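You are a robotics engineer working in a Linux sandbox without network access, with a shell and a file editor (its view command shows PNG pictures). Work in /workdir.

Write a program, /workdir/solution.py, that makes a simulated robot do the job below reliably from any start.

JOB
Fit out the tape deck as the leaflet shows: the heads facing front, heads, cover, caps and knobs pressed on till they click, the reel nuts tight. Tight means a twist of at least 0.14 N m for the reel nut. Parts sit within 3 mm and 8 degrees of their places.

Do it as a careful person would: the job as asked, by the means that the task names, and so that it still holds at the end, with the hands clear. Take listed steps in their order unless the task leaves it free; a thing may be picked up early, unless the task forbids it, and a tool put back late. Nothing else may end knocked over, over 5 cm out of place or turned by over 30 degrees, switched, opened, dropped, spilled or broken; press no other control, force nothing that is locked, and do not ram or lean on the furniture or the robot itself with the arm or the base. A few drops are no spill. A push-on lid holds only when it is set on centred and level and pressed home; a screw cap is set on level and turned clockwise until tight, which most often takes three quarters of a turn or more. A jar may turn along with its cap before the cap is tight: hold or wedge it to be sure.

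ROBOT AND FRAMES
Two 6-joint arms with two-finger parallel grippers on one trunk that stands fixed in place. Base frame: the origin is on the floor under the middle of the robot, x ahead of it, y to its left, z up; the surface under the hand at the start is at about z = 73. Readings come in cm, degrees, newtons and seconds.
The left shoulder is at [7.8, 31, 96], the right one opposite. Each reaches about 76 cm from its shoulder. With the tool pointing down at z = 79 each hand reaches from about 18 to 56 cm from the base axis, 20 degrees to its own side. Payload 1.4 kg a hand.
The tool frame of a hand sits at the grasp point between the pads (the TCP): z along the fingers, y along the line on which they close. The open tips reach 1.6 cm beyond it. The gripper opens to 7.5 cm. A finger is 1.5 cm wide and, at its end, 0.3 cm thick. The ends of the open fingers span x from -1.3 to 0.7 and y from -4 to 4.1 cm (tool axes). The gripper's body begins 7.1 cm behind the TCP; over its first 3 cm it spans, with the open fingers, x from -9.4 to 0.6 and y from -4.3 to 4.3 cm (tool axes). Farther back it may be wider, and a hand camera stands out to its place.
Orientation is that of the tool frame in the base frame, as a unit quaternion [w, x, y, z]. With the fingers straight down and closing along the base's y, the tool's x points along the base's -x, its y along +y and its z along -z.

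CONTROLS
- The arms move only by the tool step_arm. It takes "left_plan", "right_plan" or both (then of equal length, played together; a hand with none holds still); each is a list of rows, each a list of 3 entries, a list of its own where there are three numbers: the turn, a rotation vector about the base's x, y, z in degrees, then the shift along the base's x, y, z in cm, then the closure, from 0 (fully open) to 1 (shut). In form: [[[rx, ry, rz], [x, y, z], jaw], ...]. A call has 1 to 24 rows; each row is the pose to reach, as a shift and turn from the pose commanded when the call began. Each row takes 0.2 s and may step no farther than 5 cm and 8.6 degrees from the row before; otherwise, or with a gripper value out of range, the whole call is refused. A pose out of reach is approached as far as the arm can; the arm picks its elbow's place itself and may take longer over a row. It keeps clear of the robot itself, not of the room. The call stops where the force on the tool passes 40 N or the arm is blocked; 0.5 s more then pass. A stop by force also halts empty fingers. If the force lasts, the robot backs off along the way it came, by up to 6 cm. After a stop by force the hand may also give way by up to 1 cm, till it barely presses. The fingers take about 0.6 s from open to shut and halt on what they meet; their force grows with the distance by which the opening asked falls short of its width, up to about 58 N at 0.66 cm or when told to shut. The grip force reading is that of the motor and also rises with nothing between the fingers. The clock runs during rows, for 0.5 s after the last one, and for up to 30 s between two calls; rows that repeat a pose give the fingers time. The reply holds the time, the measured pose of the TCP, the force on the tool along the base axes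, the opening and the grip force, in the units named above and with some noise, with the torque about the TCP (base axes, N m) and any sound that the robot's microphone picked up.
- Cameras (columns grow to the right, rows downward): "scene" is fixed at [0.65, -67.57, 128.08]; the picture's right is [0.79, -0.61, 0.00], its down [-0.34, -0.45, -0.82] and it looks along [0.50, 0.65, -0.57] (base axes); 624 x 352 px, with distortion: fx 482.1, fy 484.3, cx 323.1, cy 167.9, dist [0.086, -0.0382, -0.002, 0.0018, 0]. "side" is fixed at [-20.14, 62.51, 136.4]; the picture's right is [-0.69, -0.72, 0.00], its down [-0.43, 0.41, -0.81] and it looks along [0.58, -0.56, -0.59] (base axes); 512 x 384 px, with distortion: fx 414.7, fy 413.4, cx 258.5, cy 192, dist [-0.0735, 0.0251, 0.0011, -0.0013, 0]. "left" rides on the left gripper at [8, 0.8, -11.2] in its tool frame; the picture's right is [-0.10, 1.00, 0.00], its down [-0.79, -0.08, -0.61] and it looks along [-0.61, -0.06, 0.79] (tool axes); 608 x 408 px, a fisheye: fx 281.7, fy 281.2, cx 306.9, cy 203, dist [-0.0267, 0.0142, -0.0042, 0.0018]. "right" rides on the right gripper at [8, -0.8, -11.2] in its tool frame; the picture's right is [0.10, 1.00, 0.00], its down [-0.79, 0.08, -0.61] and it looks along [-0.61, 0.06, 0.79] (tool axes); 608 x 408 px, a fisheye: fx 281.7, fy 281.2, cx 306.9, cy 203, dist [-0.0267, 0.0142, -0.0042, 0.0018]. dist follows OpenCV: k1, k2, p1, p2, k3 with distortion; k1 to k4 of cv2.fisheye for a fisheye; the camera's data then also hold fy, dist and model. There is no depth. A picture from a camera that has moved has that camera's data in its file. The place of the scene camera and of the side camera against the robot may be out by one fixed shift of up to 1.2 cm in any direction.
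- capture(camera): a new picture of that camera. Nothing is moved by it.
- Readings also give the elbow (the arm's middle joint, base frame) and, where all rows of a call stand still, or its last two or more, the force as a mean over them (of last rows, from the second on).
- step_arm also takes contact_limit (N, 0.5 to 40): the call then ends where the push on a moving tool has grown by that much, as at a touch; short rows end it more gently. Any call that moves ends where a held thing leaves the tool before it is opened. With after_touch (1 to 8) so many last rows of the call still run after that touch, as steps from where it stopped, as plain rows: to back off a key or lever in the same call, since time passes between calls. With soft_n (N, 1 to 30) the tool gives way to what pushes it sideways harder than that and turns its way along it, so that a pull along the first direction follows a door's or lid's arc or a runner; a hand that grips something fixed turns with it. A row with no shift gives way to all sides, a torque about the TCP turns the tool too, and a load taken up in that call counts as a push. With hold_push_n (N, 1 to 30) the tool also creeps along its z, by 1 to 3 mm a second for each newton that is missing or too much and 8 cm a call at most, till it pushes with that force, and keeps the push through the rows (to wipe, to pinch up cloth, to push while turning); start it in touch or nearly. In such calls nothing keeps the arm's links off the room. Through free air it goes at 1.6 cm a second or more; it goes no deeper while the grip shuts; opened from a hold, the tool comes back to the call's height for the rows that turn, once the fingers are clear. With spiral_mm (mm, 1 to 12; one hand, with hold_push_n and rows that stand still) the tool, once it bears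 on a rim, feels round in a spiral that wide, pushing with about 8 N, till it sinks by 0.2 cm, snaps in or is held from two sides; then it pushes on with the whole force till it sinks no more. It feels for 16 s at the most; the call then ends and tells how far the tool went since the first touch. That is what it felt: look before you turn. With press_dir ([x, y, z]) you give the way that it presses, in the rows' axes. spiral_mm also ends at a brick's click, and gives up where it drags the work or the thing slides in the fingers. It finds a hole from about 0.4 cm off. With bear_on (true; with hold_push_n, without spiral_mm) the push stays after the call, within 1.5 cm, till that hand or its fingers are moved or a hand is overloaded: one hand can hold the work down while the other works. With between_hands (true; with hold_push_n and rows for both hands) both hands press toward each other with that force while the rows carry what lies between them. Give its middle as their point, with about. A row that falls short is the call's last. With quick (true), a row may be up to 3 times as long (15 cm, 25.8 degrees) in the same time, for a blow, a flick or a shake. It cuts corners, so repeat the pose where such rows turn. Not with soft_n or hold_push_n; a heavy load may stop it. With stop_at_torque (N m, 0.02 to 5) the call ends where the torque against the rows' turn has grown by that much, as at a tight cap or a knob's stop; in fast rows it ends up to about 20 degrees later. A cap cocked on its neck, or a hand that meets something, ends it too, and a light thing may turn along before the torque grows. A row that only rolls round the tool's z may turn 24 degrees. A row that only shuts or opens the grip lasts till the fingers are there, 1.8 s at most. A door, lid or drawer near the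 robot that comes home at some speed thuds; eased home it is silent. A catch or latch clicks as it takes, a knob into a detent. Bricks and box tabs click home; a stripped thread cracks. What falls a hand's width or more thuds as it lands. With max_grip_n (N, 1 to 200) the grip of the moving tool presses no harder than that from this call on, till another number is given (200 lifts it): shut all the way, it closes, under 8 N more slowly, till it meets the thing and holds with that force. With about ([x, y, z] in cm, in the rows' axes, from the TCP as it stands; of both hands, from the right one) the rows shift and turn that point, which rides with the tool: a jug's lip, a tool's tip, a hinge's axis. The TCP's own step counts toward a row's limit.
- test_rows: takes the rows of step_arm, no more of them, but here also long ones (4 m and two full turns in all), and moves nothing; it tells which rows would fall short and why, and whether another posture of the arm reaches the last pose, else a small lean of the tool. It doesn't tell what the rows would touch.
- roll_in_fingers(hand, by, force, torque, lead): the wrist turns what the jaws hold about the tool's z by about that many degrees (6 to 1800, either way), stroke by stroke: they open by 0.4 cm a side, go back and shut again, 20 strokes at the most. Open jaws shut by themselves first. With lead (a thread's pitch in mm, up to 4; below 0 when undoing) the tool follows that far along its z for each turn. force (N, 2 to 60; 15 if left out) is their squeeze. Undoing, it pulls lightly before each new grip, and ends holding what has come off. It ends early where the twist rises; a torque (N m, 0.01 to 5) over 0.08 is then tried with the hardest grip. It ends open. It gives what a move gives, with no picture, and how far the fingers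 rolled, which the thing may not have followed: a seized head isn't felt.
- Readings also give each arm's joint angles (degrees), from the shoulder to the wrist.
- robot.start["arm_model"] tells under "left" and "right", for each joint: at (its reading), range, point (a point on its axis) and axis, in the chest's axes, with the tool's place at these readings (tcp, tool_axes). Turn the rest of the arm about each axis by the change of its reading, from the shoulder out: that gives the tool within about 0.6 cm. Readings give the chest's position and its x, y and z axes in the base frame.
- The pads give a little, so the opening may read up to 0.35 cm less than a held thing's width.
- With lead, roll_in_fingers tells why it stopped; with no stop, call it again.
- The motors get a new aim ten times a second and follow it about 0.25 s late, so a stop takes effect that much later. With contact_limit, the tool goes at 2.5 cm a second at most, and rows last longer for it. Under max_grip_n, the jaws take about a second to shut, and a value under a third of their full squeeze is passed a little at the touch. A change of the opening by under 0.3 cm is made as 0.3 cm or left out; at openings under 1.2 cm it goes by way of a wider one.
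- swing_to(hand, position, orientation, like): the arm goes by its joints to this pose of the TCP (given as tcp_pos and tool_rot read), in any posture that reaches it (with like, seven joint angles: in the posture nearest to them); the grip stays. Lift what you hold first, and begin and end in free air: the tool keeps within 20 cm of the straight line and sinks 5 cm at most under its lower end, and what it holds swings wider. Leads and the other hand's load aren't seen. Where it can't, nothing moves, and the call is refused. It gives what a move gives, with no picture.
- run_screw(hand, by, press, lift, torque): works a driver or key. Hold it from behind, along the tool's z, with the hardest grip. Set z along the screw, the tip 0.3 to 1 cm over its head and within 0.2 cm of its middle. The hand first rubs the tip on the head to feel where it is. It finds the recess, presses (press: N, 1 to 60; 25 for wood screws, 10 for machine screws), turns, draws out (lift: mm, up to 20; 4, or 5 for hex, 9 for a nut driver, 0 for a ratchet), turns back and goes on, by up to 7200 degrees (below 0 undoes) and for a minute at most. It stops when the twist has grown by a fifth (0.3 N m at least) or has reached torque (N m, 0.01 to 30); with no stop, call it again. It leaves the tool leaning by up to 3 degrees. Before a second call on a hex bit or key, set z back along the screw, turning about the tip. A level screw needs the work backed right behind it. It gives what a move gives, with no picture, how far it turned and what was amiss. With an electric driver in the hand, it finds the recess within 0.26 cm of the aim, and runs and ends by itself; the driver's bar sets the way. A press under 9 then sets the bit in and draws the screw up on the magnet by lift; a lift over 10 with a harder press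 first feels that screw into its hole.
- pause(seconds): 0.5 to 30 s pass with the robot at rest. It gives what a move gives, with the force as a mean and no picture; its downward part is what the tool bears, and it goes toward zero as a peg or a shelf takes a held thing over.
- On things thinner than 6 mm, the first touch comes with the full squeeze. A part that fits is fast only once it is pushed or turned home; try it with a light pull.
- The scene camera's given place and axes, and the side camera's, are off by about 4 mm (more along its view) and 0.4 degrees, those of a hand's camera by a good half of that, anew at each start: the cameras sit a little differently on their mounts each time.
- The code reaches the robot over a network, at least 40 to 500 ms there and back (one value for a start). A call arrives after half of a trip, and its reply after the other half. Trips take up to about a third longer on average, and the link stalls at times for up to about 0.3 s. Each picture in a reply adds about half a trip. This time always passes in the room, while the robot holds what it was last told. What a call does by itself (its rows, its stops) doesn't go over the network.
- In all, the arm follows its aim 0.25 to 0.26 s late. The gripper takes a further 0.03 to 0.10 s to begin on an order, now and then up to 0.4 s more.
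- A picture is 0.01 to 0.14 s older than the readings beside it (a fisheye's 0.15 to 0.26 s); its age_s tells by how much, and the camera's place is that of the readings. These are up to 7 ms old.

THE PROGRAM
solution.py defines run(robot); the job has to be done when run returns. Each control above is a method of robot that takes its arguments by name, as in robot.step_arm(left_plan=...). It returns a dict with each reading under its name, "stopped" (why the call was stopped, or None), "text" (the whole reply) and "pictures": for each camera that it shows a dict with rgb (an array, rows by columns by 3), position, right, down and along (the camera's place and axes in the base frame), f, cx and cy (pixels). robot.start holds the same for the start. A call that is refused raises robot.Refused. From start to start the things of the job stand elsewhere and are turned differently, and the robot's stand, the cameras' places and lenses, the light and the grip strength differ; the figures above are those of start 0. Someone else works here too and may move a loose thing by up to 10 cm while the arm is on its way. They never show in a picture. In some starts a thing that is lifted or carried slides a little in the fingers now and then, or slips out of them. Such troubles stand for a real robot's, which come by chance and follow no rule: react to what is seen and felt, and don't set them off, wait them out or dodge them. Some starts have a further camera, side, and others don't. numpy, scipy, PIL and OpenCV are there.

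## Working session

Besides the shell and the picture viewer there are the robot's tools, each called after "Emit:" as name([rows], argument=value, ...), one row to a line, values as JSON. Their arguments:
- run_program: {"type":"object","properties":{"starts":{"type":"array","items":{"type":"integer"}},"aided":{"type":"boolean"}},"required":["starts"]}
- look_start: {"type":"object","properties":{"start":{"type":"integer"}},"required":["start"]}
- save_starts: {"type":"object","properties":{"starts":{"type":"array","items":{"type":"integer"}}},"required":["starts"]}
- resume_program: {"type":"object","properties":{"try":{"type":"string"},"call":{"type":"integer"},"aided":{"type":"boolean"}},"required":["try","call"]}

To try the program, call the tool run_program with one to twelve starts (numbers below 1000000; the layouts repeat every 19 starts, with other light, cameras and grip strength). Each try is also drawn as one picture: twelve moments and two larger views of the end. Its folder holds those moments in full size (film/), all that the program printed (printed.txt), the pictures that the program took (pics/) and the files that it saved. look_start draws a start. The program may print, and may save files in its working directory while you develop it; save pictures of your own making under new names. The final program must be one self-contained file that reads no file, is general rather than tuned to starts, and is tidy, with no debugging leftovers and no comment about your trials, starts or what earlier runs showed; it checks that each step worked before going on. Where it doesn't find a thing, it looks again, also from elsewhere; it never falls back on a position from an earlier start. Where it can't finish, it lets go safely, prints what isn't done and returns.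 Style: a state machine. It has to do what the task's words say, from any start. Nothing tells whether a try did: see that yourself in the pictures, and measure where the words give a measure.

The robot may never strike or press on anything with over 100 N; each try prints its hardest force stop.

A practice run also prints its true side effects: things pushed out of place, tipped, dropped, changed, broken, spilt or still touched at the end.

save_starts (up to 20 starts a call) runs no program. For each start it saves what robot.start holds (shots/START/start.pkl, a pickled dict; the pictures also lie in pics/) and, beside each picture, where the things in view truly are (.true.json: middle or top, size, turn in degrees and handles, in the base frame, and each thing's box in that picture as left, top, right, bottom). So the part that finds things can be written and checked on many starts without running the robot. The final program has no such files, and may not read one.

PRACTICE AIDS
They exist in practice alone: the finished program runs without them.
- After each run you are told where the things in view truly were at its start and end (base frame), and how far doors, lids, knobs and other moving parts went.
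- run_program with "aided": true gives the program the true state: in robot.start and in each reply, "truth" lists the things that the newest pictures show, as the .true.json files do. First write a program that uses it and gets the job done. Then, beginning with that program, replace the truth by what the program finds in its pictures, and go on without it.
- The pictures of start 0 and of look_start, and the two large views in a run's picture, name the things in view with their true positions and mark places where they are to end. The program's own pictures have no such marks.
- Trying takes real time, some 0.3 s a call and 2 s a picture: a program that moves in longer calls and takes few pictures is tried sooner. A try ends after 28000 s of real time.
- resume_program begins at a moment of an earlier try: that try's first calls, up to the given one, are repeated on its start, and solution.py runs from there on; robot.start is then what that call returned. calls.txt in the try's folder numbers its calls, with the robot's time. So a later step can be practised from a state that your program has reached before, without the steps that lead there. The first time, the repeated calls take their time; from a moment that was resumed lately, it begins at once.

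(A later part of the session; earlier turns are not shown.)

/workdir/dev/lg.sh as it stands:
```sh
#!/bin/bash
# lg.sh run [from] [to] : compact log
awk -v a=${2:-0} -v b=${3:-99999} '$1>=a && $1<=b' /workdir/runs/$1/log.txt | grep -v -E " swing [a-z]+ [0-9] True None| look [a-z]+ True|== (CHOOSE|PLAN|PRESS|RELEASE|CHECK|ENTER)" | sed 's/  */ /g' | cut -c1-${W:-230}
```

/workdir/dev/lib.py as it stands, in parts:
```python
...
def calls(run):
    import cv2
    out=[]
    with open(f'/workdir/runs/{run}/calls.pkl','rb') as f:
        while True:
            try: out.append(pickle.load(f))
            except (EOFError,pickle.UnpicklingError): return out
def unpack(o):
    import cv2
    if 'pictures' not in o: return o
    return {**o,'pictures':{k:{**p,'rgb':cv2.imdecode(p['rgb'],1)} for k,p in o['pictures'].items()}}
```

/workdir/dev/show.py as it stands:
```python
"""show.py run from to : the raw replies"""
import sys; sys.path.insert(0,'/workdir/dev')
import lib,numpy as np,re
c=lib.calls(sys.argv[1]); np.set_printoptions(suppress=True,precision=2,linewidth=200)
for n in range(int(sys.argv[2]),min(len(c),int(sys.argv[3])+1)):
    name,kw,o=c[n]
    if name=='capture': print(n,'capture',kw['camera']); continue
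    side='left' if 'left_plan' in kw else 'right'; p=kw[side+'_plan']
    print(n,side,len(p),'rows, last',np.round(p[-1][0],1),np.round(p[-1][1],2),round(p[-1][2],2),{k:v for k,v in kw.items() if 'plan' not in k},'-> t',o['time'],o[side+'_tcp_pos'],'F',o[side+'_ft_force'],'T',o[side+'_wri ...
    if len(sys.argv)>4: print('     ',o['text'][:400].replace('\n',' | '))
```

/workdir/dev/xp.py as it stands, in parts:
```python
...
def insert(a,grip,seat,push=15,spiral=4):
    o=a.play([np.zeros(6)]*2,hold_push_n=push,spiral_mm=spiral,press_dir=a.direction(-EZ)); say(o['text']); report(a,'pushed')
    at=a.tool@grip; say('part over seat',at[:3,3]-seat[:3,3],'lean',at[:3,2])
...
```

```bash
cd /workdir; cat runs/016_start134/printed.txt | head; cat dev/lib.py; W=260 dev/lg.sh 016_start155 0 | grep -v -E "^ *[0-9]+ (closer|swing)" | head -90
```

```text
Not done: left reel table, right reel table, full reel, empty reel, left reel nut, right reel nut. The last trouble: the fingers did not get hold of the reel table.
real 1033 cpu 72 calls 388
import sys,glob,pickle,os,time,json
def load(ns,upto=None):
    ns.setdefault('note',lambda *a:None)
    def describe(stop):
        np=ns['np']; heading=ns['heading']; t=stop.tool
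        return 'h%.0f t%.0f c%.1f %s'%(heading(-t[:3,0]) if abs(t[2,1])<.5 else heading(t[:3,2]),np.degrees(np.arctan2(-t[2,0],-t[2,2])) if abs(t[2,1])<.5 else np.degrees(np.arcsin(-t[2,2])),stop.cost,'' if stop.site.seat else stop.pose[:2,3].round(0))
    ns['describe']=describe
    for f in sorted(glob.glob('/workdir/src/[a-z]_*.py')):
        if upto and os.path.basename(f)[0]>upto: break
        exec(compile(open(f).read(),f,'exec'),ns)
import threading,traceback
def watchdog(seconds):
    main=threading.main_thread().ident
    def bark():
        time.sleep(seconds)
        print('WATCHDOG'); traceback.print_stack(sys._current_frames().get(main),file=sys.stdout); sys.stdout.flush(); os._exit(3)
    threading.Thread(target=bark,daemon=True).start()
class Recorder:
    """logs all calls to calls.pkl"""
    def __init__(s,robot):
        s._r=robot; s.start=robot.start; s.Refused=robot.Refused; s._f=open('calls.pkl','wb'); pickle.dump(('start',{},s._pack(robot.start)),s._f); s.n=0
    def _pack(s,o):
        import cv2
        if 'pictures' not in o: return o
        return {**o,'pictures':{k:{**p,'rgb':cv2.imencode('.png',p['rgb'])[1]} for k,p in o['pictures'].items()}}
    def __getattr__(s,name):
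        def call(**kw):
            s.n+=1
            o=getattr(s._r,name)(**kw); pickle.dump((name,kw,s._pack(o)),s._f); s._f.flush(); return o
        return call
def calls(run):
    import cv2
    out=[]
    with open(f'/workdir/runs/{run}/calls.pkl','rb') as f:
        while True:
            try: out.append(pickle.load(f))
            except (EOFError,pickle.UnpicklingError): return out
def unpack(o):
    import cv2
    if 'pictures' not in o: return o
    return {**o,'pictures':{k:{**p,'rgb':cv2.imdecode(p['rgb'],1)} for k,p in o['pictures'].items()}}
 0 == ORIENT None t 0.00
 9 == FIND None t 12.60
 30 found ((reel [35.5 8.0 3.8] 1.44 0) (reel [-35.5 7.9 3.8] 1.35 0) (cover [40.1 -7.5 1.6] 1.20 0) (reel table [23.4 10.0 .80] 1.57 0) (reel table [-23.6 9.9 .80] 1.38 0) (reel nut [22.7 2.5 .85] 1.36 0) (reel nut [-22.9 2.5 .85] 1.35 0) (cap [-28.0 -4.5 .77
 30 doubtful ()
 30 tape (([35.5 8.0 3.8] 0.02) ([-35.5 7.9 3.8] 0.19))
 30 plan erase head 3.60 ((left 1.96 h90 t30 c0.1 [-22. -11.] h90 t30 c0.4 ))
 30 == PICK erase head t 52.40
 33 track [.02 .02 -.01] [.00 .00 .17] 1.08
 36 down [.06 -.08 -.06] [1.3 -.62 2.5] None
 37 shut 1.91 1.96 [.13 -.10 -.13]
 38 grip [-.04 .00 -.01] -0.04 [.42]
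 41 grip [.00 -.00 -.03] 0.43 [.38]
 44 start [-.35 .09 .87]
 45 swept [.59 -.23 .79] [-.61 .29 .70]
 46 righted [.49 -.09 .45] [.15 -.68 -.04] [-2.1 -5.9 10.2] 
 47 pressed [.42 -.14 .25] [-.21 -.37 -.31] [-2.0 -7.4 19.3] 
 48 held True [-.01 .04 -.02] [-.69 .14 .01] [.45]
 50 grip [.01 -.00 .01] 0.32 [.48]
 53 start [.31 .30 1.2]
 54 swept [-.09 .03 .55] [5.5 4.5 .68]
 55 righted [-.24 -.05 .24] [.41 .84 .39] [-4.5 -6.0 11.5] 
 56 pressed [-.29 -.08 .04] [.27 1.1 .13] [-3.6 -7.0 19.3] 
 57 press 14 [-.27 -.08 .04] [.54 1.5 .09] [-3.6 -5.7 20.0] None
 58 press 22 [-.47 -.27 -.49] [-.03 2.0 -.25] [-.62 -6.5 27.9] None
 59 press 30 [-.56 -.39 -.98] [-.35 2.7 -.18] [-1.3 -8.4 34.1] None
 63 height [.00 -.00 .78] [.00 -.11 -.00] 0.00
 63 !! TROUBLE Trouble('the erase head has not stayed in its place')
 63 == RECOVER erase head t 122.80
 64 == FIND erase head t 124.90
 68 found ()
 68 doubtful ((erase head [21.4 .30 .98] 0.45 90) (erase head [20.4 4.2 .99] 0.45 90))
 89 found ()
 89 doubtful ()
 102 found ()
 102 doubtful ((erase head [-47.9 -18.2 1.7] 0.51 0))
 106 look left False [25 25] [0 0] [-.02 -.01 -.03]
 119 found ()
 119 doubtful ((erase head [-44.2 -7.5 1.7] 0.49 0))
 136 found ()
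 136 doubtful ((erase head [-37.6 14.7 1.7] 0.78 0) (erase head [-43.9 -6.2 1.7] 0.63 0))
 144 plan erase head 25.80 ((left 2.61 h127 t40 c5.7 [-39. 14.] h30 t40 c0.1 [ 13. -10.]) (right 1.97 h120 t-0 c0.1 [ 13. -10.] h30 t-0 c0.1 [14. -9.]) (right 1.97 h-150 t-40 c0.7 [14. -9.] h180 t50 c4.6 ))
 144 == PICK erase head t 460.80
 147 look left False [15 20] [0 0] [-.00 .05 .11]
 147 track [.00 .00 .00] [.00 .00 .00] 0.00
 147 GONE erase head [-38.3 14.2 .08]
 147 == FIND erase head t 472.70
 151 found ()
 151 doubtful ((erase head [-28.5 7.7 .98] 0.82 90) (erase head [-23.7 -9.3 1.7] 0.67 0) (erase head [-24.0 8.1 1.7] 0.60 0) (erase head [-30.6 -18.5 1.7] 0.59 0) (erase head [-29.5 -9.2 1.7] 0.59 0) (erase head [-22.7 6.4 1.7] 0.57 0) (erase head [-24.8 -18.9
 168 found ()
 168 doubtful ((erase head [-28.3 8.2 .99] 0.68 89) (erase head [-43.9 -5.3 1.7] 0.50 0) (erase head [-49.1 2.5 1.7] 0.48 0) (erase head [-23.2 -9.6 1.7] 0.47 0) (erase head [-19.4 -12.8 1.7] 0.46 0))
 189 found ()
 189 doubtful ((erase head [-23.1 -9.6 1.7] 0.64 0) (erase head [-19.6 -12.4 1.7] 0.59 0) (erase head [-28.1 7.7 1.7] 0.52 0) (erase head [-45.3 -6.4 1.7] 0.43 0))
 214 found ()
 214 doubtful ((erase head [-28.1 7.8 1.7] 0.68 0) (erase head [21.9 9.1 1.7] 0.56 0) (erase head [-21.9 9.1 1.7] 0.51 0) (erase head [40.9 -11.5 1.7] 0.50 0))
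 241 found ()
 241 doubtful ((erase head [40.9 -11.5 1.7] 0.50 0) (erase head [-45.3 -6.4 1.7] 0.50 0) (erase head [-21.8 9.4 1.7] 0.46 0))
 255 !! TROUBLE Trouble('the erase head was not found')
 255 == RECOVER erase head t 893.30
 256 == FIND erase head t 896.90
 269 found ()
 269 doubtful ()
 282 found ()
 282 doubtful ((erase head [-47.9 -18.3 1.7] 0.50 0) (erase head [-28.6 9.7 1.7] 0.44 0))
 304 found ()
 304 doubtful ((erase head [-44.0 -6.2 1.7] 0.51 0) (erase head [-19.7 -12.1 1.7] 0.47 0) (erase head [-28.4 6.0 1.7] 0.45 0) (erase head [-25.3 10.5 1.7] 0.44 0))
 329 found ()
 329 doubtful ((erase head [-37.6 14.5 1.7] 0.87 0))
 333 !! TROUBLE Trouble('the erase head was not found')
 333 == RECOVER erase head t 1199.40
 334 == FIND erase head t 1202.20
 347 found ()
 347 doubtful ((erase head [24.9 9.0 1.7] 0.49 0))
```

```bash
cd /workdir; cat src/h_finding.py
```

```text
# ---------------------------------------------------------------------------------------------- finding the parts

LEANING = unit(np.array([0.53, 0, -1]))  # what points down of a round part that stands on the mat's edge


def floor_heights(points, deck):
    on_deck = (abs(apply(inverse(deck.pose), points)[..., :2]) < DECK.high[:2]).all(-1)
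    return np.where(on_deck, PLATE_Z, np.where((abs(points[..., :2]) < MAT_OUTER).all(-1), 0.0, TABLE_Z))


def balance(view, things):
    """Notes in a view where the mat's rim is in it and what colour the mat has, as mat, table and deck show it."""
    view.mute(np.vstack([MAT_RIM, MAT_EDGE, placed(pose(TABLE_Z * EZ), MAT_EDGE)]))
    points = grid(spread(-48, 48, 2.5), spread(-18, 21, 2.5), (0,)).reshape(-1, 3)
    points[:, 2] = floor_heights(points, things[0])
    points = points[view.shows(points, things) & (length(points - view.eye) < 45)]
    view.white = np.zeros(3)
    if len(points):
        view.white = np.median(view.tints(points) - [FLOOR_TINTS[z] for z in points[:, 2]], axis=0)


def likeness(tints, colour):
    return np.exp(-0.5 * np.sum(((tints - colour[..., :3]) / colour[..., 3:]) ** 2, axis=-1))


def colour_support(kind, at, views, things, shifts=NO_SHIFT):
    """How well the colours in the views are those of a part at this pose (0 to 1), for each shift."""
    total, count, points = np.zeros(len(shifts)), 3, apply(at, kind.spots[:, :3])
    normals = kind.spot_normals @ at[:3, :3].T
    shade = np.outer(kind.shading * (1 - normals[:, 2].clip(0)), (1, 0, 0))
    for view in views:
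        shown = view.shows(points, things) & ~kind.shape.hides(apply(inverse(at), view.eye), kind.spots[:, :3], -0.03)
        if kind.mirrors:
            shown &= (points - view.eye)[:, 2] > 2 * np.sum((points - view.eye) * normals, axis=1) * normals[:, 2]
        if shown.any():
            total += likeness(view.tints_at(view.shifted(points[shown], shifts)) + shade[shown], kind.spots[shown, 3:]).sum(1)
            count += shown.sum()
    return total / count


def sights(kind, at, views, things, shifts, blur):
    """How surely the views show a part at this pose, by its edges and its colours, for each shift."""
    edges = support(kind.shape, at, views, things, shifts, blur).clip(0)
    return edges + np.sqrt(edges * colour_support(kind, at, views, things, shifts))


def sight(kind, at, views, things):
    return sights(kind, at, views, things, NO_SHIFT, 0)[0]


def resting(shape, underside, place, floor, direction=0.0):
    """The pose of a shape that lies on a floor with its middle over a place."""
    axes = turn(EZ, direction) @ (turn(EX, 180) if underside[2] == 1 else align(underside, -EZ))
    return pose((*(place - axes @ shape.centre)[:2], floor - (shape.skin @ axes[2]).min()), axes)


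def likely_poses(kind, place, deck):
    """The poses in which a part may lie about a place, in groups, the likeliest group first."""
    def poses(underside, floor):
        directions = np.arange(0, 360, min(20, 40 / kind.shape.radius)) / (2 if kind.reversible else 1)
        directions = (0,) if kind.round and abs(underside[2]) == 1 else directions
        return [resting(kind.shape, underside, place, floor, d) for d in directions]

    floors = np.unique(floor_heights(place + circle(0.8, 0, 1)[:, :3], deck))
    if kind.stand:
        yield poses(-EZ, kind.stand_height + kind.shape.low[2])
    for underside in kind.undersides:
        group = [at for floor in floors for at in poses(underside, floor)]
        if kind.round and underside[2] == -1 and abs(max(abs(place[:2]) - MAT_OUTER)) < 2:
            group += [resting(kind.shape, LEANING, place, TABLE_Z, d) for d in range(0, 360, 90)]
        yield group


def search(kind, poses, views, things, reach):
    """The best fit of a part's shape near any of some poses, as its sight and its pose."""
    shifts = grid(*[spread(-reach, reach, max(0.15, reach / 12))] * 2, (0,)).reshape(-1, 3)
    rough = []
    for at in poses:
        scores = sights(kind, at, views[:2], things, shifts, 1.0)
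        rough.append((scores.max(), pose(shifts[np.argmax(scores)]) @ at))
    rough = [at for _, at in sorted(rough, key=first, reverse=True)[:2 if len(poses) < 8 else 5]]
    fits = [refine(kind.shape, at, views, freedom_of([0.3 * EX, 0.3 * EY], [8 * EZ]), things) for at in rough]
    return max(((sight(kind, at, views, things), at) for at in fits), key=first)


def best_views(place, radius, views, things):
    """Up to three views that show the most of a place."""
    points = place + np.vstack([circle(radius, z, radius / 2)[:, :3] for z in (-0.5, 0.3)])
    merits = [(view.shows(points, things).mean() ** 2 / length(place - view.eye), view) for view in views]
    merits = sorted(merits, key=first, reverse=True)[:3]
    return [view for merit, view in merits if merit > max(0.005, 0.53 * merits[0][0])]


def fit_at(kind, place, views, things, ways=9):
    """The part of a kind that fits best about a place, in any of the so many likeliest ways to lie."""
    views = best_views(place, kind.shape.high[0], views, things)
    around = place + circle(kind.shape.radius + 1.5, 0, 1.0)[:, :3]
    near = [t for t in things if any(view.blockers(around, [t]) for view in views)]
    best = 0.0, pose(place)
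    for count, poses in zip(range(ways), likely_poses(kind, place, things[0])):
        if not views or best[0] > kind.plain + 0.15:
            break
        score, at = search(kind, poses, views, near, 0.6 + 0.4 * kind.shape.radius if kind.colours else 2.0)
        best = max(best, (score - 0.03 * min(count, 2), at), key=first)
    if best[0] > 0.5:
        at = refine(kind.shape, best[1], views, freedom_of(np.diag([0.3, 0.3, 0.15]), np.diag([5, 5, 5])), near)
        best = max(best, (sight(kind, at, views, near) - 0.06, at), key=first)
    nearest = min([length(place - view.eye) for view in views], default=0)
    on_table = (apply(best[1], kind.shape.centre)[:2] - WORK_AREA.T).prod(0).max() < 0
    return Thing(kind.name, kind.shape, best[1], kind, best[0] * np.interp(nearest, (35, 45), (1, 0.7)) * on_table)


def overlap(a, b):
    """How deep two things reach into each other."""
    if length(a.centre - b.centre) > a.shape.radius + b.shape.radius:
        return 0.0
    return max(-p.distances(apply(q.pose, np.vstack([q.shape.skin, q.shape.centre]))).min() for p, q in ((a, b), (b, a)))


def shades(thing, place):
    """Whether a place lies in the shade under a reel, where no part is."""
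    return thing.kind is REELS and length((place - thing.centre)[:2]) < 6.6 and 1 < (thing.centre - place)[2] < 4.5


def clashes(part, things):
    return any(overlap(part, t) > 0.3 or shades(t, part.centre) for t in things)


def lacking(kind, things):
    return kind.count - sum(t.kind is kind for t in things)


def surest(parts):
    return sorted(parts, key=operator.attrgetter('sight'), reverse=True)


class Survey:
    """Views of the table, laid onto level grids at the heights where parts show their colours."""

    STEP, HEIGHTS = 0.3, (1.2, 2.4, 4.2)

    def __init__(self, views, things):
        self.views, self.things, self.layers = views, [], []
        places = grid(*[np.arange(*ends, self.STEP) for ends in WORK_AREA], (0,))[:, :, 0]
        self.size, places = places.shape[:2], places.reshape(-1, 3)
        for height in self.HEIGHTS:
            points = places + np.outer(floor_heights(places, things[0]) + height, EZ)
            for view in views:
                cells = np.nonzero(length(points - view.eye) < 42)[0]
                cells = cells[view.shows(points[cells], margin=0.3)]
                self.layers.append((height, view, cells, points[cells], view.tints(points[cells]), length(points[cells] - view.eye) ** -2))
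        self.places, self.floors = places, floor_heights(places, things[0])
        for thing in things:
            self.add(thing)

    def add(self, thing):
        """Takes a thing as known: what it covers in the views tells nothing about others."""
        self.things.append(thing)
        for _, view, _, points, _, weights in self.layers:
            near = length(points - thing.centre) < thing.shape.radius + 6
            weights[near] *= ~thing.hides(view.eye, view.eye + (points[near] - view.eye) * (1 if thing.shape is DECK else 1.1), 0.05)

    def likely_places(self, kind):
        """The places that have most of a kind's colour or, if that is like the mat's, most corners; the best first."""
        size, peaks, places = kind.shape.high[:2].mean() / self.STEP, [], []
        for level in {min(self.HEIGHTS, key=lambda h: abs(z + 0.75 * kind.shape.high[2] - h)) for z in (0, kind.stand_height)}:
            feature, total = np.zeros(len(self.places)), np.full(len(self.places), 2e-4)
            for height, view, cells, points, tints, weights in self.layers:
                if height == level:
                    matches = [likeness(tints, np.ravel(colour)) for colour in kind.colours] or [3 * sample(view.corners, view.pixels(points))]
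                    feature[cells] += weights * np.max(matches, axis=0)
                    total[cells] += weights
            inner, outer = (cv2.GaussianBlur((feature / total).reshape(self.size), (0, 0), f * size) for f in (0.6, 1.6))
            blobs = inner - outer
            tops = ((blobs == cv2.dilate(blobs, np.ones((9, 9)))) & (blobs > 0.03)).ravel()
            peaks += zip(blobs.ravel()[tops] / np.where(self.floors[tops] > 0, 2.5, 1), self.places[tops] + np.outer(self.floors[tops] + level, EZ))
        for _, place in sorted(peaks, key=first, reverse=True):
            taken = any(t.distances(place[None])[0] < 0 or shades(t, place) for t in self.things)
            places += [] if taken or any(length((place - other)[:2]) < 0.7 for other in places) else [place]
        return places

    def find(self, kinds):
        """Looks for parts of kinds that are alike. Those that show plainly are known from now on; it returns the doubtful ones."""
        places = {kind: self.likely_places(kind)[:45 if kind.round or not kind.colours else 10] for kind in kinds if lacking(kind, self.things)}
        fits = [fit_at(kind, place, self.views, self.things, 1) for kind in places for place in places[kind][:kind.count + 5]]

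        def go_on(kind, more_places, ways):
            for place in more_places:
                plain = self.plain(fits)
                if lacking(kind, self.things + plain) and all(p.distances(place[None])[0] > 1 for p in plain if p.kind is kind):
                    fits.append(fit_at(kind, place, self.views, self.things, ways))

        for kind, likely in places.items():
            go_on(kind, likely[kind.count + 5:], 1)
            best = [p.centre for p in surest(fits) if p.kind is kind and all(length((p.centre - q)[:2]) > 1 for q in likely[:kind.count + 3])]
            go_on(kind, likely[:kind.count + 3] + best[:kind.count + 1] + likely[kind.count + 3:16] * (not kind.colours), 9)
        for part in self.plain(fits):
            for thing in filter(None, (part, stand_under(part))):
                self.add(thing)
        return self.apart([p for p in fits if p.sight > 0.45 * p.kind.plain and lacking(p.kind, self.things)])

    def apart(self, fits):
        """Those fits that clash neither with a better one nor with a known thing, the best first."""
        parts = []
        for part in surest(fits):
            parts += [] if clashes(part, self.things + parts) else [part]
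        return parts

    def plain(self, fits):
        parts = []
        for part in self.apart([p for p in fits if p.sight > p.kind.plain]):
            parts += [part] if lacking(part.kind, self.things + parts) else []
        return parts


def stand_under(part):
    """The holder or stand on which a part is, if it is on one."""
    kind = part.kind
    if kind.stand and part.pose[2, 2] > 0.95 and abs(part.pose[2, 3] - kind.stand_height) < 0.35:
        at = pose((*part.pose[:2, 3], 0), turn(EZ, heading(part.pose[:3, 0])))
        return Thing('stand', kind.stand, at, HOLDERS if kind.stand is HOLDER else None)
    return None


def track(part, views, things, reach=1.0):
    """The pose near a part's known one that the views show, and its sight."""
    shape, (*_, upright) = part.shape, abs(part.pose[2, :3])
    shifts = grid(*[spread(-reach, reach, 0.1)] * 2, (0,)).reshape(-1, 3)
    scores = support(shape, part.pose, views, things, shifts, 1.0) - 0.04 * length(shifts)
    spins = [4 * EZ] * int(upright < 0.99 or not part.kind.round) + [3 * EX, 3 * EY] * int(abs(part.pose[2, :3]).max() < 0.995)
    at = refine(shape, pose(shifts[np.argmax(scores)]) @ part.pose, views, freedom_of(np.diag([0.2, 0.2, 0.06]), spins), things)
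    return at, sight(part.kind, at, views, things)


def is_gone(part, view, things):
    """Whether a view shows a part's place well, but not the part."""
    others = [t for t in things if t is not part]
    if length(part.centre - view.eye) > 27 or view.shows(apply(part.pose, part.shape.skin[::3]), others, 0.4).mean() < 0.85:
        return False
    return sight(part.kind, part.pose, [view], others) < 0.3 and track(part, [view], others, 0.5)[1] < 0.42 * part.kind.plain


def tape_on(reel, views):
    """How much of the ring of windows in a reel's flange shows the colour of tape."""
    ring = apply(reel.pose, np.vstack([circle(radius, 1.2, 0.3)[:, :3] for radius in (3.8, 4.2, 4.6)]))
    return np.mean(np.concatenate([likeness(view.tints(ring[view.shows(ring)]), np.ravel(TAPE)) for view in views] + [[0]]))
```

```bash
cd /workdir; cat dev/pics.py; python dev/show.py 016_start155 44 63 | cut -c1-260; python dev/pics.py 016_start155 41 48 50 61 62 63
```

```text
"""pics.py run calls... : montage of captures into v/a.png"""
import sys; sys.path.insert(0,'/workdir/dev')
import lib,numpy as np,cv2
c=lib.calls(sys.argv[1]); I=[]
for n in sys.argv[2:]:
    n=int(n); im=np.asarray(lib.unpack(c[n][2])['pictures'][c[n][1]['camera']]['rgb'])[...,::-1].copy(); cv2.putText(im,str(n),(5,25),0,.8,(255,255,255),2); I.append(im)
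w=2 if len(I)<=4 else 3
while len(I)%w: I.append(0*I[0])
cv2.imwrite('/workdir/v/a.png',np.vstack([np.hstack(I[k:k+w]) for k in range(0,len(I),w)]))
44 left 1 rows, last [0.1 0.  0.1] [-0.08  0.1  -0.03] 1.0 {} -> t 95.6 [48.11, -4.59, 83.26] F [3.0, -4.4, 0.1] T [-0.06, 0.05, -0.08] w 1.91 q [45, 49, 0, 73, 28, 117, 34]  
45 left 6 rows, last [-0.1 -0.  -0.1] [-0.67 -0.92 -0.58] 1.0 {} -> t 97.7 [47.71, -5.55, 83.17] F [0.3, 0.6, 0.7] T [0.02, -0.03, -0.03] w 1.91 q [46, 50, 0, 73, 28, 118, 36]  
46 left 7 rows, last [-2.1  8.7 -0.5] [ 0.3   1.21 -1.14] 1.0 {} -> t 100.0 [48.29, -5.22, 82.9] F [-5.8, 2.1, 10.3] T [0.05, 0.08, -0.02] w 1.91 q [43, 52, 0, 67, 34, 109, 36]  
47 left 2 rows, last [ 1.   1.4 -0.1] [-0.5   0.36 -0.97] 1.0 {} -> t 101.4 [48.25, -5.16, 82.69] F [-7.2, 1.9, 19.4] T [0.16, 0.12, 0.05] w 1.91 q [43, 52, 0, 66, 34, 109, 35]  
48 capture left
49 left 1 rows, last [-2.4 -3.9  0.3] [ 1.08 -0.79  3.55] 1.0 {} -> t 103.8 [48.42, -4.91, 83.88] F [1.9, -3.0, -1.7] T [-0.07, 0.01, -0.04] w 1.91 q [43, 51, 0, 66, 35, 109, 36]  
50 capture left
51 left 3 rows, last [-3.4 -7.5  0.1] [-0.12  0.04 -0.15] 1.0 {} -> t 106.7 [48.25, -4.61, 83.89] F [6.1, -5.4, -1.6] T [-0.02, 0.09, 0.01] w 1.91 q [43, 44, 0, 82, 18, 112, 35]  
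52 left 1 rows, last [-0.1 -0.1  0.1] [ 0.05 -0.26 -0.16] 1.0 {} -> t 107.8 [48.35, -4.87, 83.99] F [-5.0, 4.9, 0.5] T [0.0, 0.02, -0.01] w 1.91 q [44, 44, 0, 82, 18, 112, 35]  
53 left 1 rows, last [0.2 0.2 0.3] [-0.05 -0.   -0.26] 1.0 {} -> t 108.9 [48.31, -4.92, 83.88] F [-4.3, 4.1, 0.2] T [-0.03, -0.01, -0.05] w 1.91 q [44, 44, 0, 82, 18, 113, 35]  
54 left 7 rows, last [-0.3  0.3 -0.1] [-0.84  0.87 -0.93] 1.0 {} -> t 111.2 [47.98, -4.46, 83.22] F [4.5, -5.5, 0.6] T [0.04, 0.03, -0.04] w 1.91 q [44, 43, 0, 87, 13, 112, 35]  
55 left 7 rows, last [ 4.8  8.9 -0.3] [ 0.23 -0.22 -1.25] 1.0 {} -> t 113.6 [48.29, -4.54, 82.84] F [-5.8, 4.5, 11.6] T [0.09, 0.09, 0.01] w 1.91 q [43, 51, 0, 69, 33, 111, 35]  
56 left 2 rows, last [ 1.   1.5 -0.1] [-0.52  0.36 -0.99] 1.0 {} -> t 114.9 [48.26, -4.51, 82.63] F [-6.7, 3.5, 19.4] T [0.23, 0.14, 0.05] w 1.91 q [43, 51, 0, 69, 32, 111, 35]  
57 left 1 rows, last [-0.3 -0.4  0. ] [ 0.14 -0.1  -0.07] 1.0 {} -> t 116.0 [48.25, -4.54, 82.62] F [-5.4, 3.5, 20.1] T [0.21, 0.22, -0.02] w 1.91 q [43, 51, 0, 69, 33, 111, 35]  
58 left 2 rows, last [ 1.1  1.7 -0.2] [-0.6   0.42 -1.13] 1.0 {} -> t 117.4 [48.08, -4.36, 82.08] F [-6.2, 0.5, 28.0] T [0.33, 0.16, 0.1] w 1.91 q [43, 52, 0, 69, 33, 111, 35]  
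59 left 2 rows, last [ 1.1  1.7 -0.2] [-0.6   0.42 -1.13] 1.0 {} -> t 118.7 [47.97, -4.31, 81.57] F [-8.0, 1.2, 34.2] T [0.32, 0.18, 0.03] w 1.91 q [43, 52, 0, 69, 33, 111, 35]  
60 left 3 rows, last [-4.3 -6.2  0.6] [ 2.24 -1.57  4.22] 1.0 {} -> t 120.2 [48.39, -4.58, 83.02] F [2.8, -4.6, 6.1] T [0.17, 0.1, 0.06] w 1.91 q [43, 51, 0, 69, 33, 111, 35]  
61 left 1 rows, last [0. 0. 0.] [0. 0. 0.] 0.63 {} -> t 121.5 [48.29, -4.69, 82.73] F [-1.5, 0.0, 1.6] T [0.09, 0.06, 0.02] w 2.81 q [43, 51, 0, 69, 32, 110, 35]  
62 left 2 rows, last [-0. -0. -0.] [-0.01  0.03  3.53] 0.63 {} -> t 122.8 [48.33, -4.65, 85.94] F [0.4, -1.1, -3.7] T [0.0, -0.09, 0.02] w 2.81 q [43, 49, 0, 65, 38, 110, 35]  
63 capture leftTraceback (most recent call last):
  File "/workdir/dev/pics.py", line 6, in <module>
    n=int(n); im=np.asarray(lib.unpack(c[n][2])['pictures'][c[n][1]['camera']]['rgb'])[...,::-1].copy(); cv2.putText(im,str(n),(5,25),0,.8,(255,255,255),2); I.append(im)
                                                            ~~~~~~~^^^^^^^^^^
KeyError: 'camera'
```

```bash
cd /workdir; cat > dev/crop.py <<'E'
"""crop.py run x0 y0 x1 y1 scale calls... : montage of crops of captures into v/a.png"""
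import sys; sys.path.insert(0,'/workdir/dev')
import lib,numpy as np,cv2
c=lib.calls(sys.argv[1]); I=[]; x0,y0,x1,y1,s=map(int,sys.argv[2:7])
for n in sys.argv[7:]:
    n=int(n); im=np.asarray(lib.unpack(c[n][2])['pictures'][c[n][1]['camera']]['rgb'])[y0:y1,x0:x1,::-1].copy(); im=cv2.resize(im,None,fx=s,fy=s,interpolation=cv2.INTER_CUBIC); cv2.putText(im,str(n),(5,25),0,.8,(255,255,255),2); I.append(im)
w=2 if len(I)<=4 else 3
while len(I)%w: I.append(0*I[0])
cv2.imwrite('/workdir/v/a.png',np.vstack([np.hstack(I[k:k+w]) for k in range(0,len(I),w)]))
E
python dev/crop.py 016_start155 215 130 395 270 3 38 41 48 50 63
```

```text
(no output)
```

View /workdir/v/a.png

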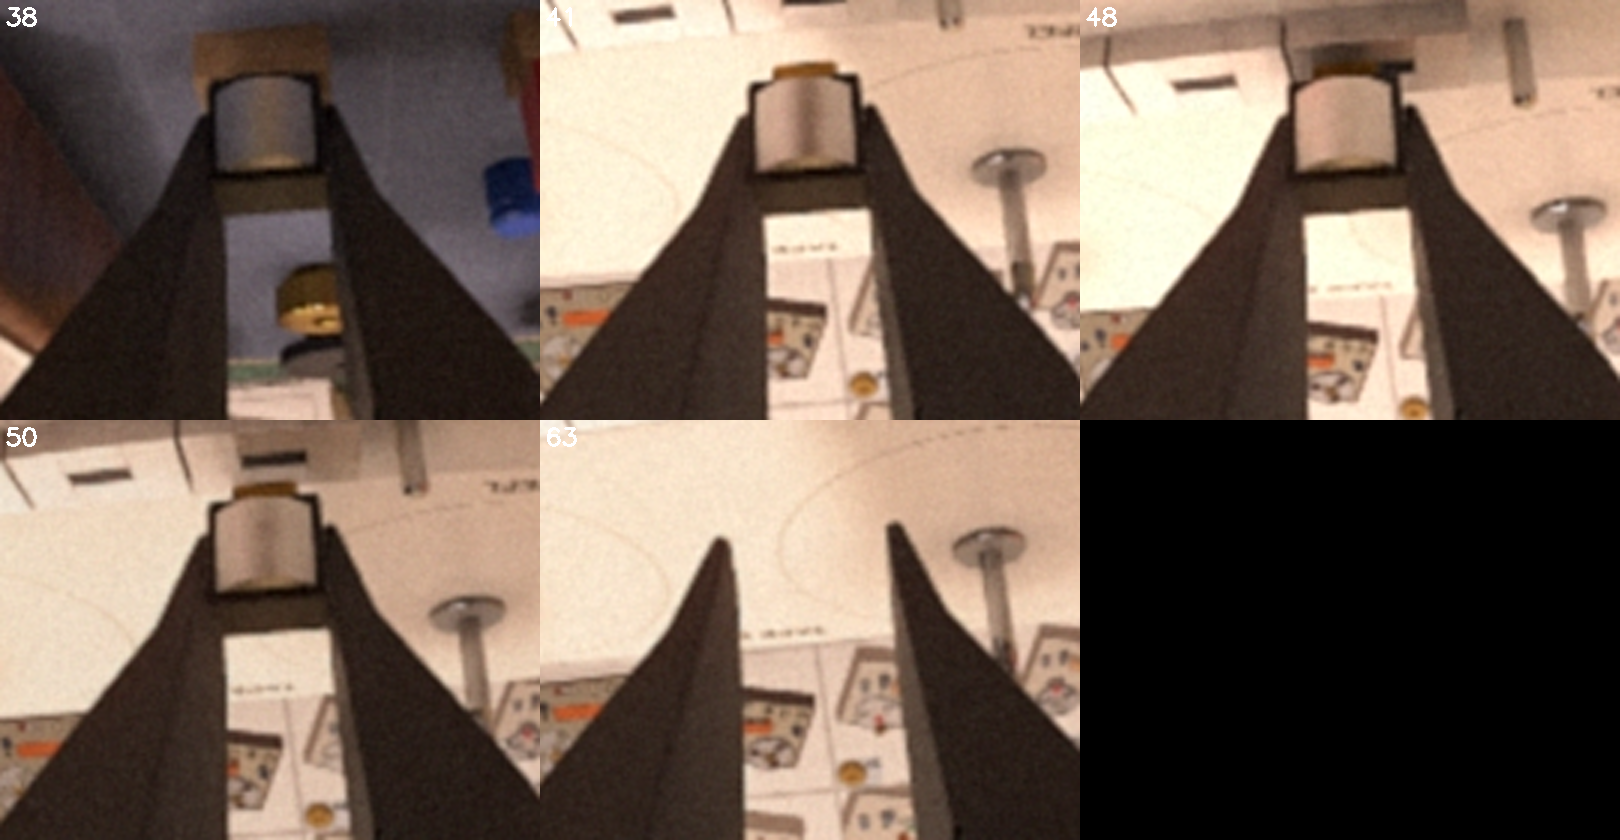

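```bash
cd /workdir; python dev/show.py 016_start155 63 68 | cut -c1-60; python dev/pics.py 016_start155 63 66 68 2>&1 | tail -1
```

```text
63 capture left
64 left 1 rows, last [-0. -0. -0.] [-0.01  0.02  2.01] 0.63 
65 left 10 rows, last [-43.4  40.3  30.9] [0.76 6.61 3.36] 0
66 capture left
67 left 5 rows, last [ 18.8 -21.9   1.8] [-4.58 -4.65  1.09]
68 capture left
```

View /workdir/v/a.png

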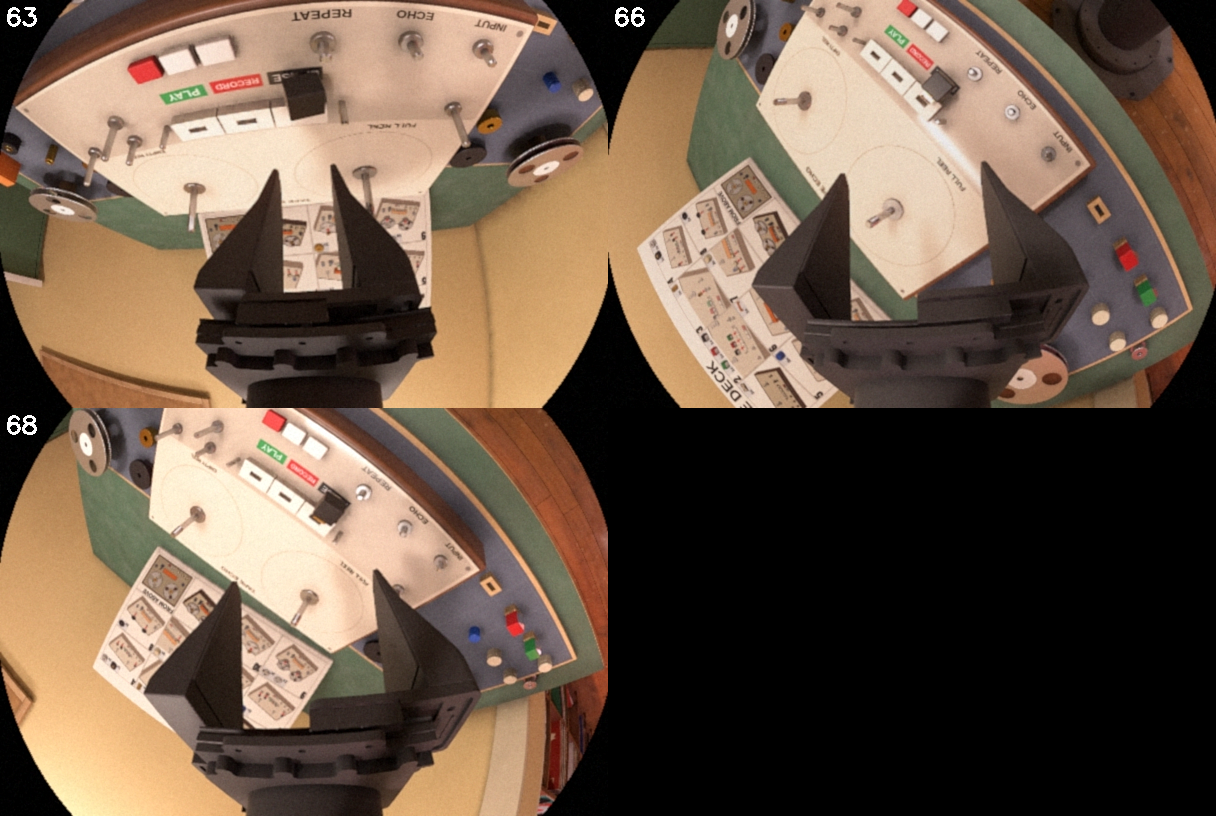

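```bash
cd /workdir; for r in runs/01[3-6]*; do echo $r; grep -E "== ENTER .* head|^ *[0-9]+ +(start|swept|righted|pressed) " $r/log.txt | sed 's/  */ /g; s/== ENTER//' | awk '/head/{printf "\n%s %s:", $2,$3; next} /start/{printf "\n   "} {$1=""; printf "%s", $0}' | sed -E 's/righted (\[[^]]*\]) \[[^]]*\]/R \1/; s/pressed (\[[^]]*\]) \[[^]]*\]/P \1/; s/start //; s/swept/S/; s/heard: //g' ; echo; done | grep -v '^$' | cut -c1-175
```

```text
runs/013_start101
runs/013_start105
runs/013_start95
runs/013_start96
erase head:
    [-.18 -.21 1.1] S [.13 .06 .65] [-4.6 -7.7 1.6] R [-.12 .08 .26] [-1.1 -3.0 7.4] P [-.12 .07 .14] [2.0 2.0 12.4]
record head:
    [.21 -.39 .86] S [-.24 .31 .66] [-1.2 -4.8 1.3] R [.14 .11 .41] [2.3 5.7 7.2] P [.08 .03 .08] [-1.2 -1.1 13.5]
play head:
    [-.10 .36 1.2] S [.01 -.06 .53] [-2.4 1.4 3.8] R [-.24 .04 .38] [-1.5 -3.9 12.4] P [-.21 -.03 .28] [.50 .28 22.7]
    [.26 .25 1.1] S [.16 .30 .61] [3.1 4.6 3.2] R [-.02 -.03 .46] [-2.7 -4.9 10.0] P [-.05 -.03 .33] [-.20 -.03 18.0]
    [-.23 .29 1.1] S [.25 -.08 .59] [2.2 4.6 3.5] R [.19 .14 .30] [-2.2 -5.1 5.7] P [.16 .09 -.14] [1.2 -.95 8.3] snap
runs/014_start113
play head:
    [-.29 -.24 1.00] S [.39 .30 .74] [2.4 -4.7 2.1] R [-.06 .08 .53] [5.8 -2.9 9.1] P [-.12 .03 .34] [6.8 -.39 16.8]
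    [-.38 .38 1.1] S [.26 -.28 .67] [-4.1 4.1 -.45] R [-.10 -.32 .37] [4.6 -4.3 8.7] P [-.20 -.35 .18] [7.4 -3.9 14.8]
    [-.25 -.31 .98] S [.21 .21 .53] [1.7 -6.9 1.3] R [-.14 -.13 .23] [5.0 1.6 8.5] P [-.10 -.22 .01] [8.2 -.90 16.2]
erase head:
    [-.30 .39 1.1] S [.21 -.13 .58] [.28 3.6 1.4] R [-.00 -.02 .40] [-1.1 -4.5 6.0] P [.08 -.09 .18] [-1.5 -2.5 10.5]
    [.25 .20 1.0] S [.15 .19 .91] [2.0 1.4 8.7] R [.36 .16 .75] [-1.0 -2.7 17.9] P [.30 .09 .63] [-1.6 -1.1 24.5]
    [-.29 .35 1.1] S [.14 .09 .57] [-.93 4.6 5.1] R [.03 -.01 .38] [-1.4 -5.4 15.1] P [-.01 -.03 .33] [.26 -.91 22.6]
    [.30 .22 1.1] S [.12 .29 .65] [2.2 3.2 1.4] R [.22 -.09 .21] [-3.0 -4.5 7.6] P [.17 -.12 .03] [-2.0 -3.4 12.0]
record head:
    [-.27 .25 .97] S [.16 .29 .75] [.57 6.4 3.4] R [.07 .15 .52] [-1.2 -4.3 11.2] P [.02 .13 .42] [1.7 1.4 18.7]
    [.30 .20 1.1] S [-.16 .07 .60] [4.2 4.7 -.11] R [.03 -.01 .30] [-2.4 -4.6 6.1] P [.00 -.05 .11] [-.22 1.4 10.5]
runs/014_start115
runs/014_start116
erase head:
    [-.23 -.25 1.0] S [-.10 .12 .68] [1.3 -5.9 2.0] R [-.42 -.21 .21] [4.6 -.87 10.0] P [-.35 -.20 -.32] [5.2 -5.2 12.7] snap
record head:
    [-.22 .33 1.0] S [.24 -.18 .61] [-.33 1.9 2.6] R [.00 .00 .36] [1.00 .90 8.6] P [-.04 -.05 .01] [.22 -.48 7.5]
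play head:
    [-.25 .31 1.1] S [.38 -.23 .65] [-3.9 -.52 2.6] R [-.00 -.02 .32] [-2.9 -4.5 7.9] P [.00 -.07 -.15] [-1.9 -3.6 9.6] snap
runs/014_start117
runs/015_start114
runs/015_start122
runs/015_start131
runs/015_start136
runs/016_start133
record head:
    [-.30 -.37 1.00] S [.23 .08 .67] [.94 -5.2 .51] R [-.09 -.25 .28] [1.6 3.0 7.0] P [-.03 -.26 .04] [3.4 -1.7 14.3]
erase head:
    [-.25 -.35 1.1] S [.13 -.01 .60] [-4.4 -8.0 .50] R [-.04 .03 .22] [-.89 -1.2 8.4] P [-.04 .02 -.12] [1.7 4.7 11.1] snap
play head:
    [-.35 -.30 1.1] S [.17 -.03 .60] [-6.0 -9.2 -.02] R [.14 -.05 .18] [2.0 5.1 9.6]
    [.30 .20 1.1] S [.19 .35 .63] [3.1 4.1 5.4] R [.02 .15 .34] [-3.0 -2.5 10.3] P [.03 .12 .09] [.73 1.8 12.6]
runs/016_start134
erase head:
    [-.43 .22 1.0] S [-.03 .16 .74] [-.01 4.3 4.3] R [-.03 .13 .54] [-1.1 -2.7 13.0] P [-.05 .08 .43] [.37 1.1 20.5]
    [.29 .28 .98] S [-.14 .10 .54] [3.8 4.5 1.6] R [-.02 .00 .31] [-2.4 -4.7 6.2] P [-.05 -.03 .08] [.29 1.8 11.9]
record head:
    [-.29 .27 .99] S [.14 .17 .71] [2.2 5.5 3.1] R [.10 .10 .53] [1.4 2.3 12.8] P [.07 .06 .42] [.59 1.1 19.0]
    [.31 .37 1.1] S [.08 .28 .61] [3.3 3.2 3.0] R [.02 -.08 .23] [-1.6 -4.9 8.3] P [-.02 -.11 -.18] [.30 .21 9.0] snap
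play head:
    [-.30 .34 1.0] S [.27 -.01 .75] [-.71 1.1 5.0] R [.00 -.09 .35] [-.61 -2.6 9.2] P [.00 -.08 -.10] [-.51 -.65 11.7] snap
runs/016_start141
erase head:
    [-.33 -.26 1.1] S [.27 .17 .65] [1.7 1.4 1.6] R [.20 -.02 .54] [1.9 8.2 11.5] P [.22 .04 .46] [-2.8 .44 13.9]
    [-.44 .30 .95] S [.50 -.31 .57] [-7.4 -9.1 .92] R [.47 -.30 .44] [4.2 6.5 10.7] P [.46 -.26 .33] [2.6 6.7 15.9]
    [-.23 -.30 1.1] S [.15 .26 .47] [-2.9 -6.9 1.4] R [-.02 .05 .26] [-4.0 -2.0 8.4] P [-.01 .05 -.02] [-3.6 -1.1 12.8]
record head:
    [.34 -.24 1.0] S [.09 .04 .65] [2.8 2.5 1.0] R [-.02 -.06 .23] [-3.0 -3.5 8.0] P [-.05 -.02 .06] [-2.4 -2.2 13.1]
play head:
    [.40 -.35 1.3] S [-.04 .16 .48] [3.3 4.2 1.3] R [-.22 .05 .27] [1.1 3.2 10.3] P [-.24 .06 -.14] [1.1 .61 8.3]
runs/016_start155
erase head:
    [-.35 .09 .87] S [.59 -.23 .79] [-.61 .29 .70] R [.49 -.09 .45] [-2.1 -5.9 10.2] P [.42 -.14 .25] [-2.0 -7.4 19.3]
    [.31 .30 1.2] S [-.09 .03 .55] [5.5 4.5 .68] R [-.24 -.05 .24] [-4.5 -6.0 11.5] P [-.29 -.08 .04] [-3.6 -7.0 19.3]
```

```bash
cd /workdir; W=200 dev/lg.sh 016_start133 201 362 | grep -v "look " | head -100
```

```text
 201 == FIND right guide roller t 306.20
 201 plan guide roller 2.80 ((right 2.34 h120 t10 c0.1 [14. -4.] h120 t10 c0.0 ))
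 201 == PICK right guide roller t 306.20
 203 track [.20 -.37 -.01] [.00 .00 .00] 0.77
 206 down [.02 .08 .20] [.40 -.82 1.1] None
 208 shut 2.26 2.34 [.09 -.03 -.05]
 209 grip [.04 -.00 .00] -0.30 [.33]
 212 grip [-.02 -.00 .05] 0.05 [.44]
 214 hover [-.01 -.03 3.3] [-.25 -.08 .03]
 215 peck [-.51 .78 2.3] 2.80 [-.92 1.6 8.9] 
 216 held True [.17 -.10 .34] [.21 .08 -.00] [.10]
 218 grip [.00 -.00 .15] -0.01 [.10]
 220 hover [.04 -.07 3.4] [-.21 .03 .06]
 221 hover [.01 -.02 3.1] [.04 -.02 .04]
 222 peck [.02 -.07 2.9] 2.80 [-.63 1.5 17.8] 
 223 held True [.07 -.08 -.31] [.16 -.11 -.00] [.13]
 225 grip [-.01 -.00 -.02] 0.00 [.10]
 227 hover [.01 -.06 3.3] [.01 .09 .09]
 228 peck [-.03 -.08 2.9] 2.80 [-2.3 1.2 17.3] 
 229 held True [-.33 .42 -.32] [-.24 -.53 .00] [.03]
 230 watcher False
 231 grip [-.00 -.01 .05] 0.05 [.10]
 233 hover [-.01 .15 3.3] [.23 .30 -.27]
 234 hover [-.04 -.02 3.1] [-.16 .05 .08]
 235 peck [-.03 -.09 2.9] 2.80 [-.83 1.3 18.3] 
 236 held True [-.33 .44 -.27] [-.42 -.27 -.00] [.07]
 238 grip [.00 -.00 .00] 0.05 [.12]
 240 hover [.01 -.11 3.3] [-.10 -.30 .03]
 241 hover [-.08 .02 3.1] [.14 .12 -.05]
 242 peck [-.06 -.03 2.9] 2.80 [-.53 1.4 17.7] 
 243 held True [-.12 .36 -.28] [-.09 -.39 .00] [.09]
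 245 grip [-.00 -.01 -.01] 0.06 [.11]
 247 hover [.10 -.03 3.3] [-.13 .06 -.09]
 248 peck [.08 -.08 2.8] 2.80 [-.83 .90 19.6] 
 249 held True [-.04 .47 -.28] [-.05 -.03 -.00] [.15]
 251 grip [-.00 -.00 -.00] 0.02 [.12]
 253 hover [.02 .19 3.3] [-.07 -.12 .14]
 254 hover [-.03 .12 3.1] [-.07 -.13 .25]
 255 peck [-.48 .57 2.4] 2.80 [-.01 .51 4.5] 
 256 held True [-.25 -.09 .49] [-.01 .01 .00] [.12]
 258 grip [.00 -.00 .01] 0.00 [.11]
 260 hover [-.01 -.16 3.4] [-.31 -.05 -.02]
 261 peck [-.00 -.14 2.9] 2.80 [-1.0 1.7 17.7] 
 262 held True [.04 -.10 -.28] [.25 .04 .00] [.11]
 264 grip [-.00 -.00 -.01] 0.05 [.12]
 266 hover [.13 -.02 3.3] [-.34 .20 -.31]
 267 hover [.09 .05 3.1] [-.07 .11 .03]
 268 peck [.08 .01 2.9] 2.80 [-.42 .78 20.8] 
 269 held True [-.11 .32 -.28] [.13 -.30 .00] [.07]
 271 grip [.00 -.00 .01] -0.06 [.10]
 273 hover [.07 -.03 3.3] [-.05 -.02 .01]
 274 hover [-.12 -.05 3.2] [-.05 -.03 .12]
 275 peck [-.12 -.07 2.8] 2.80 [.17 1.4 20.1] 
 276 held True [.05 -.11 -.27] [.02 -.36 .00] [.13]
 277 !! TROUBLE Trouble('the guide roller would not go into its place')
 277 == RECOVER right guide roller t 372.70
 280 grip [.01 -.00 .01] 0.04 [.21]
 285 track [.01 -.07 .00] [.00 .00 .00] 0.24
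 285 GONE guide roller [14.2 -4.5 6.8]
 285 == FIND right guide roller t 379.90
 289 found ()
 289 doubtful ((guide roller [8.4 4.0 5.8] 0.84 0) (guide roller [-7.6 3.9 5.8] 0.60 0) (guide roller [6.9 -5.1 5.8] 0.51 0))
 293 closer guide roller 0.77 [8.6 4.9 5.8] 0.00
 305 found ()
 305 doubtful ((guide roller [16.8 8.8 6.2] 0.48 90))
 309 closer guide roller 0.53 [16.7 8.1 6.2] 90.00
 322 found ()
 322 doubtful ((guide roller [-41.0 13.4 .35] 0.50 28))
 326 closer knob 0.75 [-40.0 12.9 .33] 27.92
 340 found ()
 340 doubtful ((guide roller [-41.9 14.2 .35] 0.47 28))
 345 closer knob 0.56 [-41.3 13.2 1.1] 94.59
 357 found ()
 357 doubtful ((guide roller [-16.4 -12.0 5.8] 0.47 0))
 361 closer guide roller 0.70 [-16.4 -10.9 6.2] 90.00
 361 plan guide roller 5.00 ((left 2.34 h-2 t-30 c0.1 [-17. -11.] h90 t60 c0.0 ))
 361 == PICK right guide roller t 561.60
```

```bash
cd /workdir; grep -n "reel table" runs/016_start134/log.txt | sed -n 2p | cut -c1-80;  W=200 dev/lg.sh 016_start134 335 | grep -v "look "  | head -60
```

```text
407: 341 == PLAN left reel table t 435.40
 335 peck [-.03 .06 .37] 1.10 [-.00 .58 1.1] 
 336 lowered [.02 .04 .03] [.39 2.3 6.8] 
 337 press 14 [-.06 -.03 -.18] [.14 -.23 -.06] [.99 .54 12.7] snap None
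 341 height [.00 .00 -.04] [.33 -.00 .00] 1.15
 341 plan reel table 3.60 ((left 5.40 h32 t20 c0.3 [-27. 10.] h75 t20 c0.0 ))
 341 == PICK left reel table t 435.40
 343 track [-.10 .01 -.02] [.00 .00 .00] 1.10
 346 down [-.01 .04 -.02] [1.4 -5.9 .68] None
 347 shut 4.94 5.40 [.03 -.05 -.26]
 349 !! TROUBLE Trouble('the fingers did not get hold of the reel table')
 349 == RECOVER left reel table t 449.90
 350 == FIND left reel table t 450.80
 354 found ((reel table [-26.6 10.1 .80] 1.53 0))
 354 doubtful ()
 354 plan reel table 4.10 ((left 5.40 h163 t30 c0.4 [-27. 10.] h75 t30 c0.0 ))
 354 == PICK left reel table t 459.60
 356 track [.21 .05 -.05] [.00 .00 .00] 1.04
 358 down [-.02 -.08 .06] [-.20 .25 2.5] None
 359 shut 4.95 5.40 [.01 -.01 -.09]
 361 !! TROUBLE Trouble('the fingers did not get hold of the reel table')
 361 == RECOVER left reel table t 473.70
 362 == FIND left reel table t 474.50
 366 found ((reel table [-26.6 10.0 .80] 1.49 0))
 366 doubtful ()
 366 plan reel table 4.50 ((left 5.40 h-13 t-10 c0.4 [-27. 10.] h-180 t-10 c0.0 ))
 366 == PICK left reel table t 480.10
 368 track [-.03 .09 -.01] [.00 .00 .00] 0.84
 371 down [-.01 -.04 .14] [.19 4.8 .50] None
 372 shut 4.93 5.40 [.07 .03 .02]
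 374 !! TROUBLE Trouble('the fingers did not get hold of the reel table')
 374 == RECOVER left reel table t 499.50
 375 == FIND left reel table t 500.40
 380 found ((reel table [-26.6 10.2 .80] 1.55 0))
 380 doubtful ()
 380 plan reel table 5.00 ((left 5.40 h28 t30 c0.5 [-27. 10.] h75 t30 c0.0 ))
 380 == PICK left reel table t 509.90
 382 track [-.14 .02 -.01] [.00 .00 .00] 1.28
 384 down [.04 .00 -.05] [.30 -2.2 2.3] None
 385 shut 4.92 5.40 [.06 .18 -.19]
 387 !! TROUBLE Trouble('the fingers did not get hold of the reel table')
```

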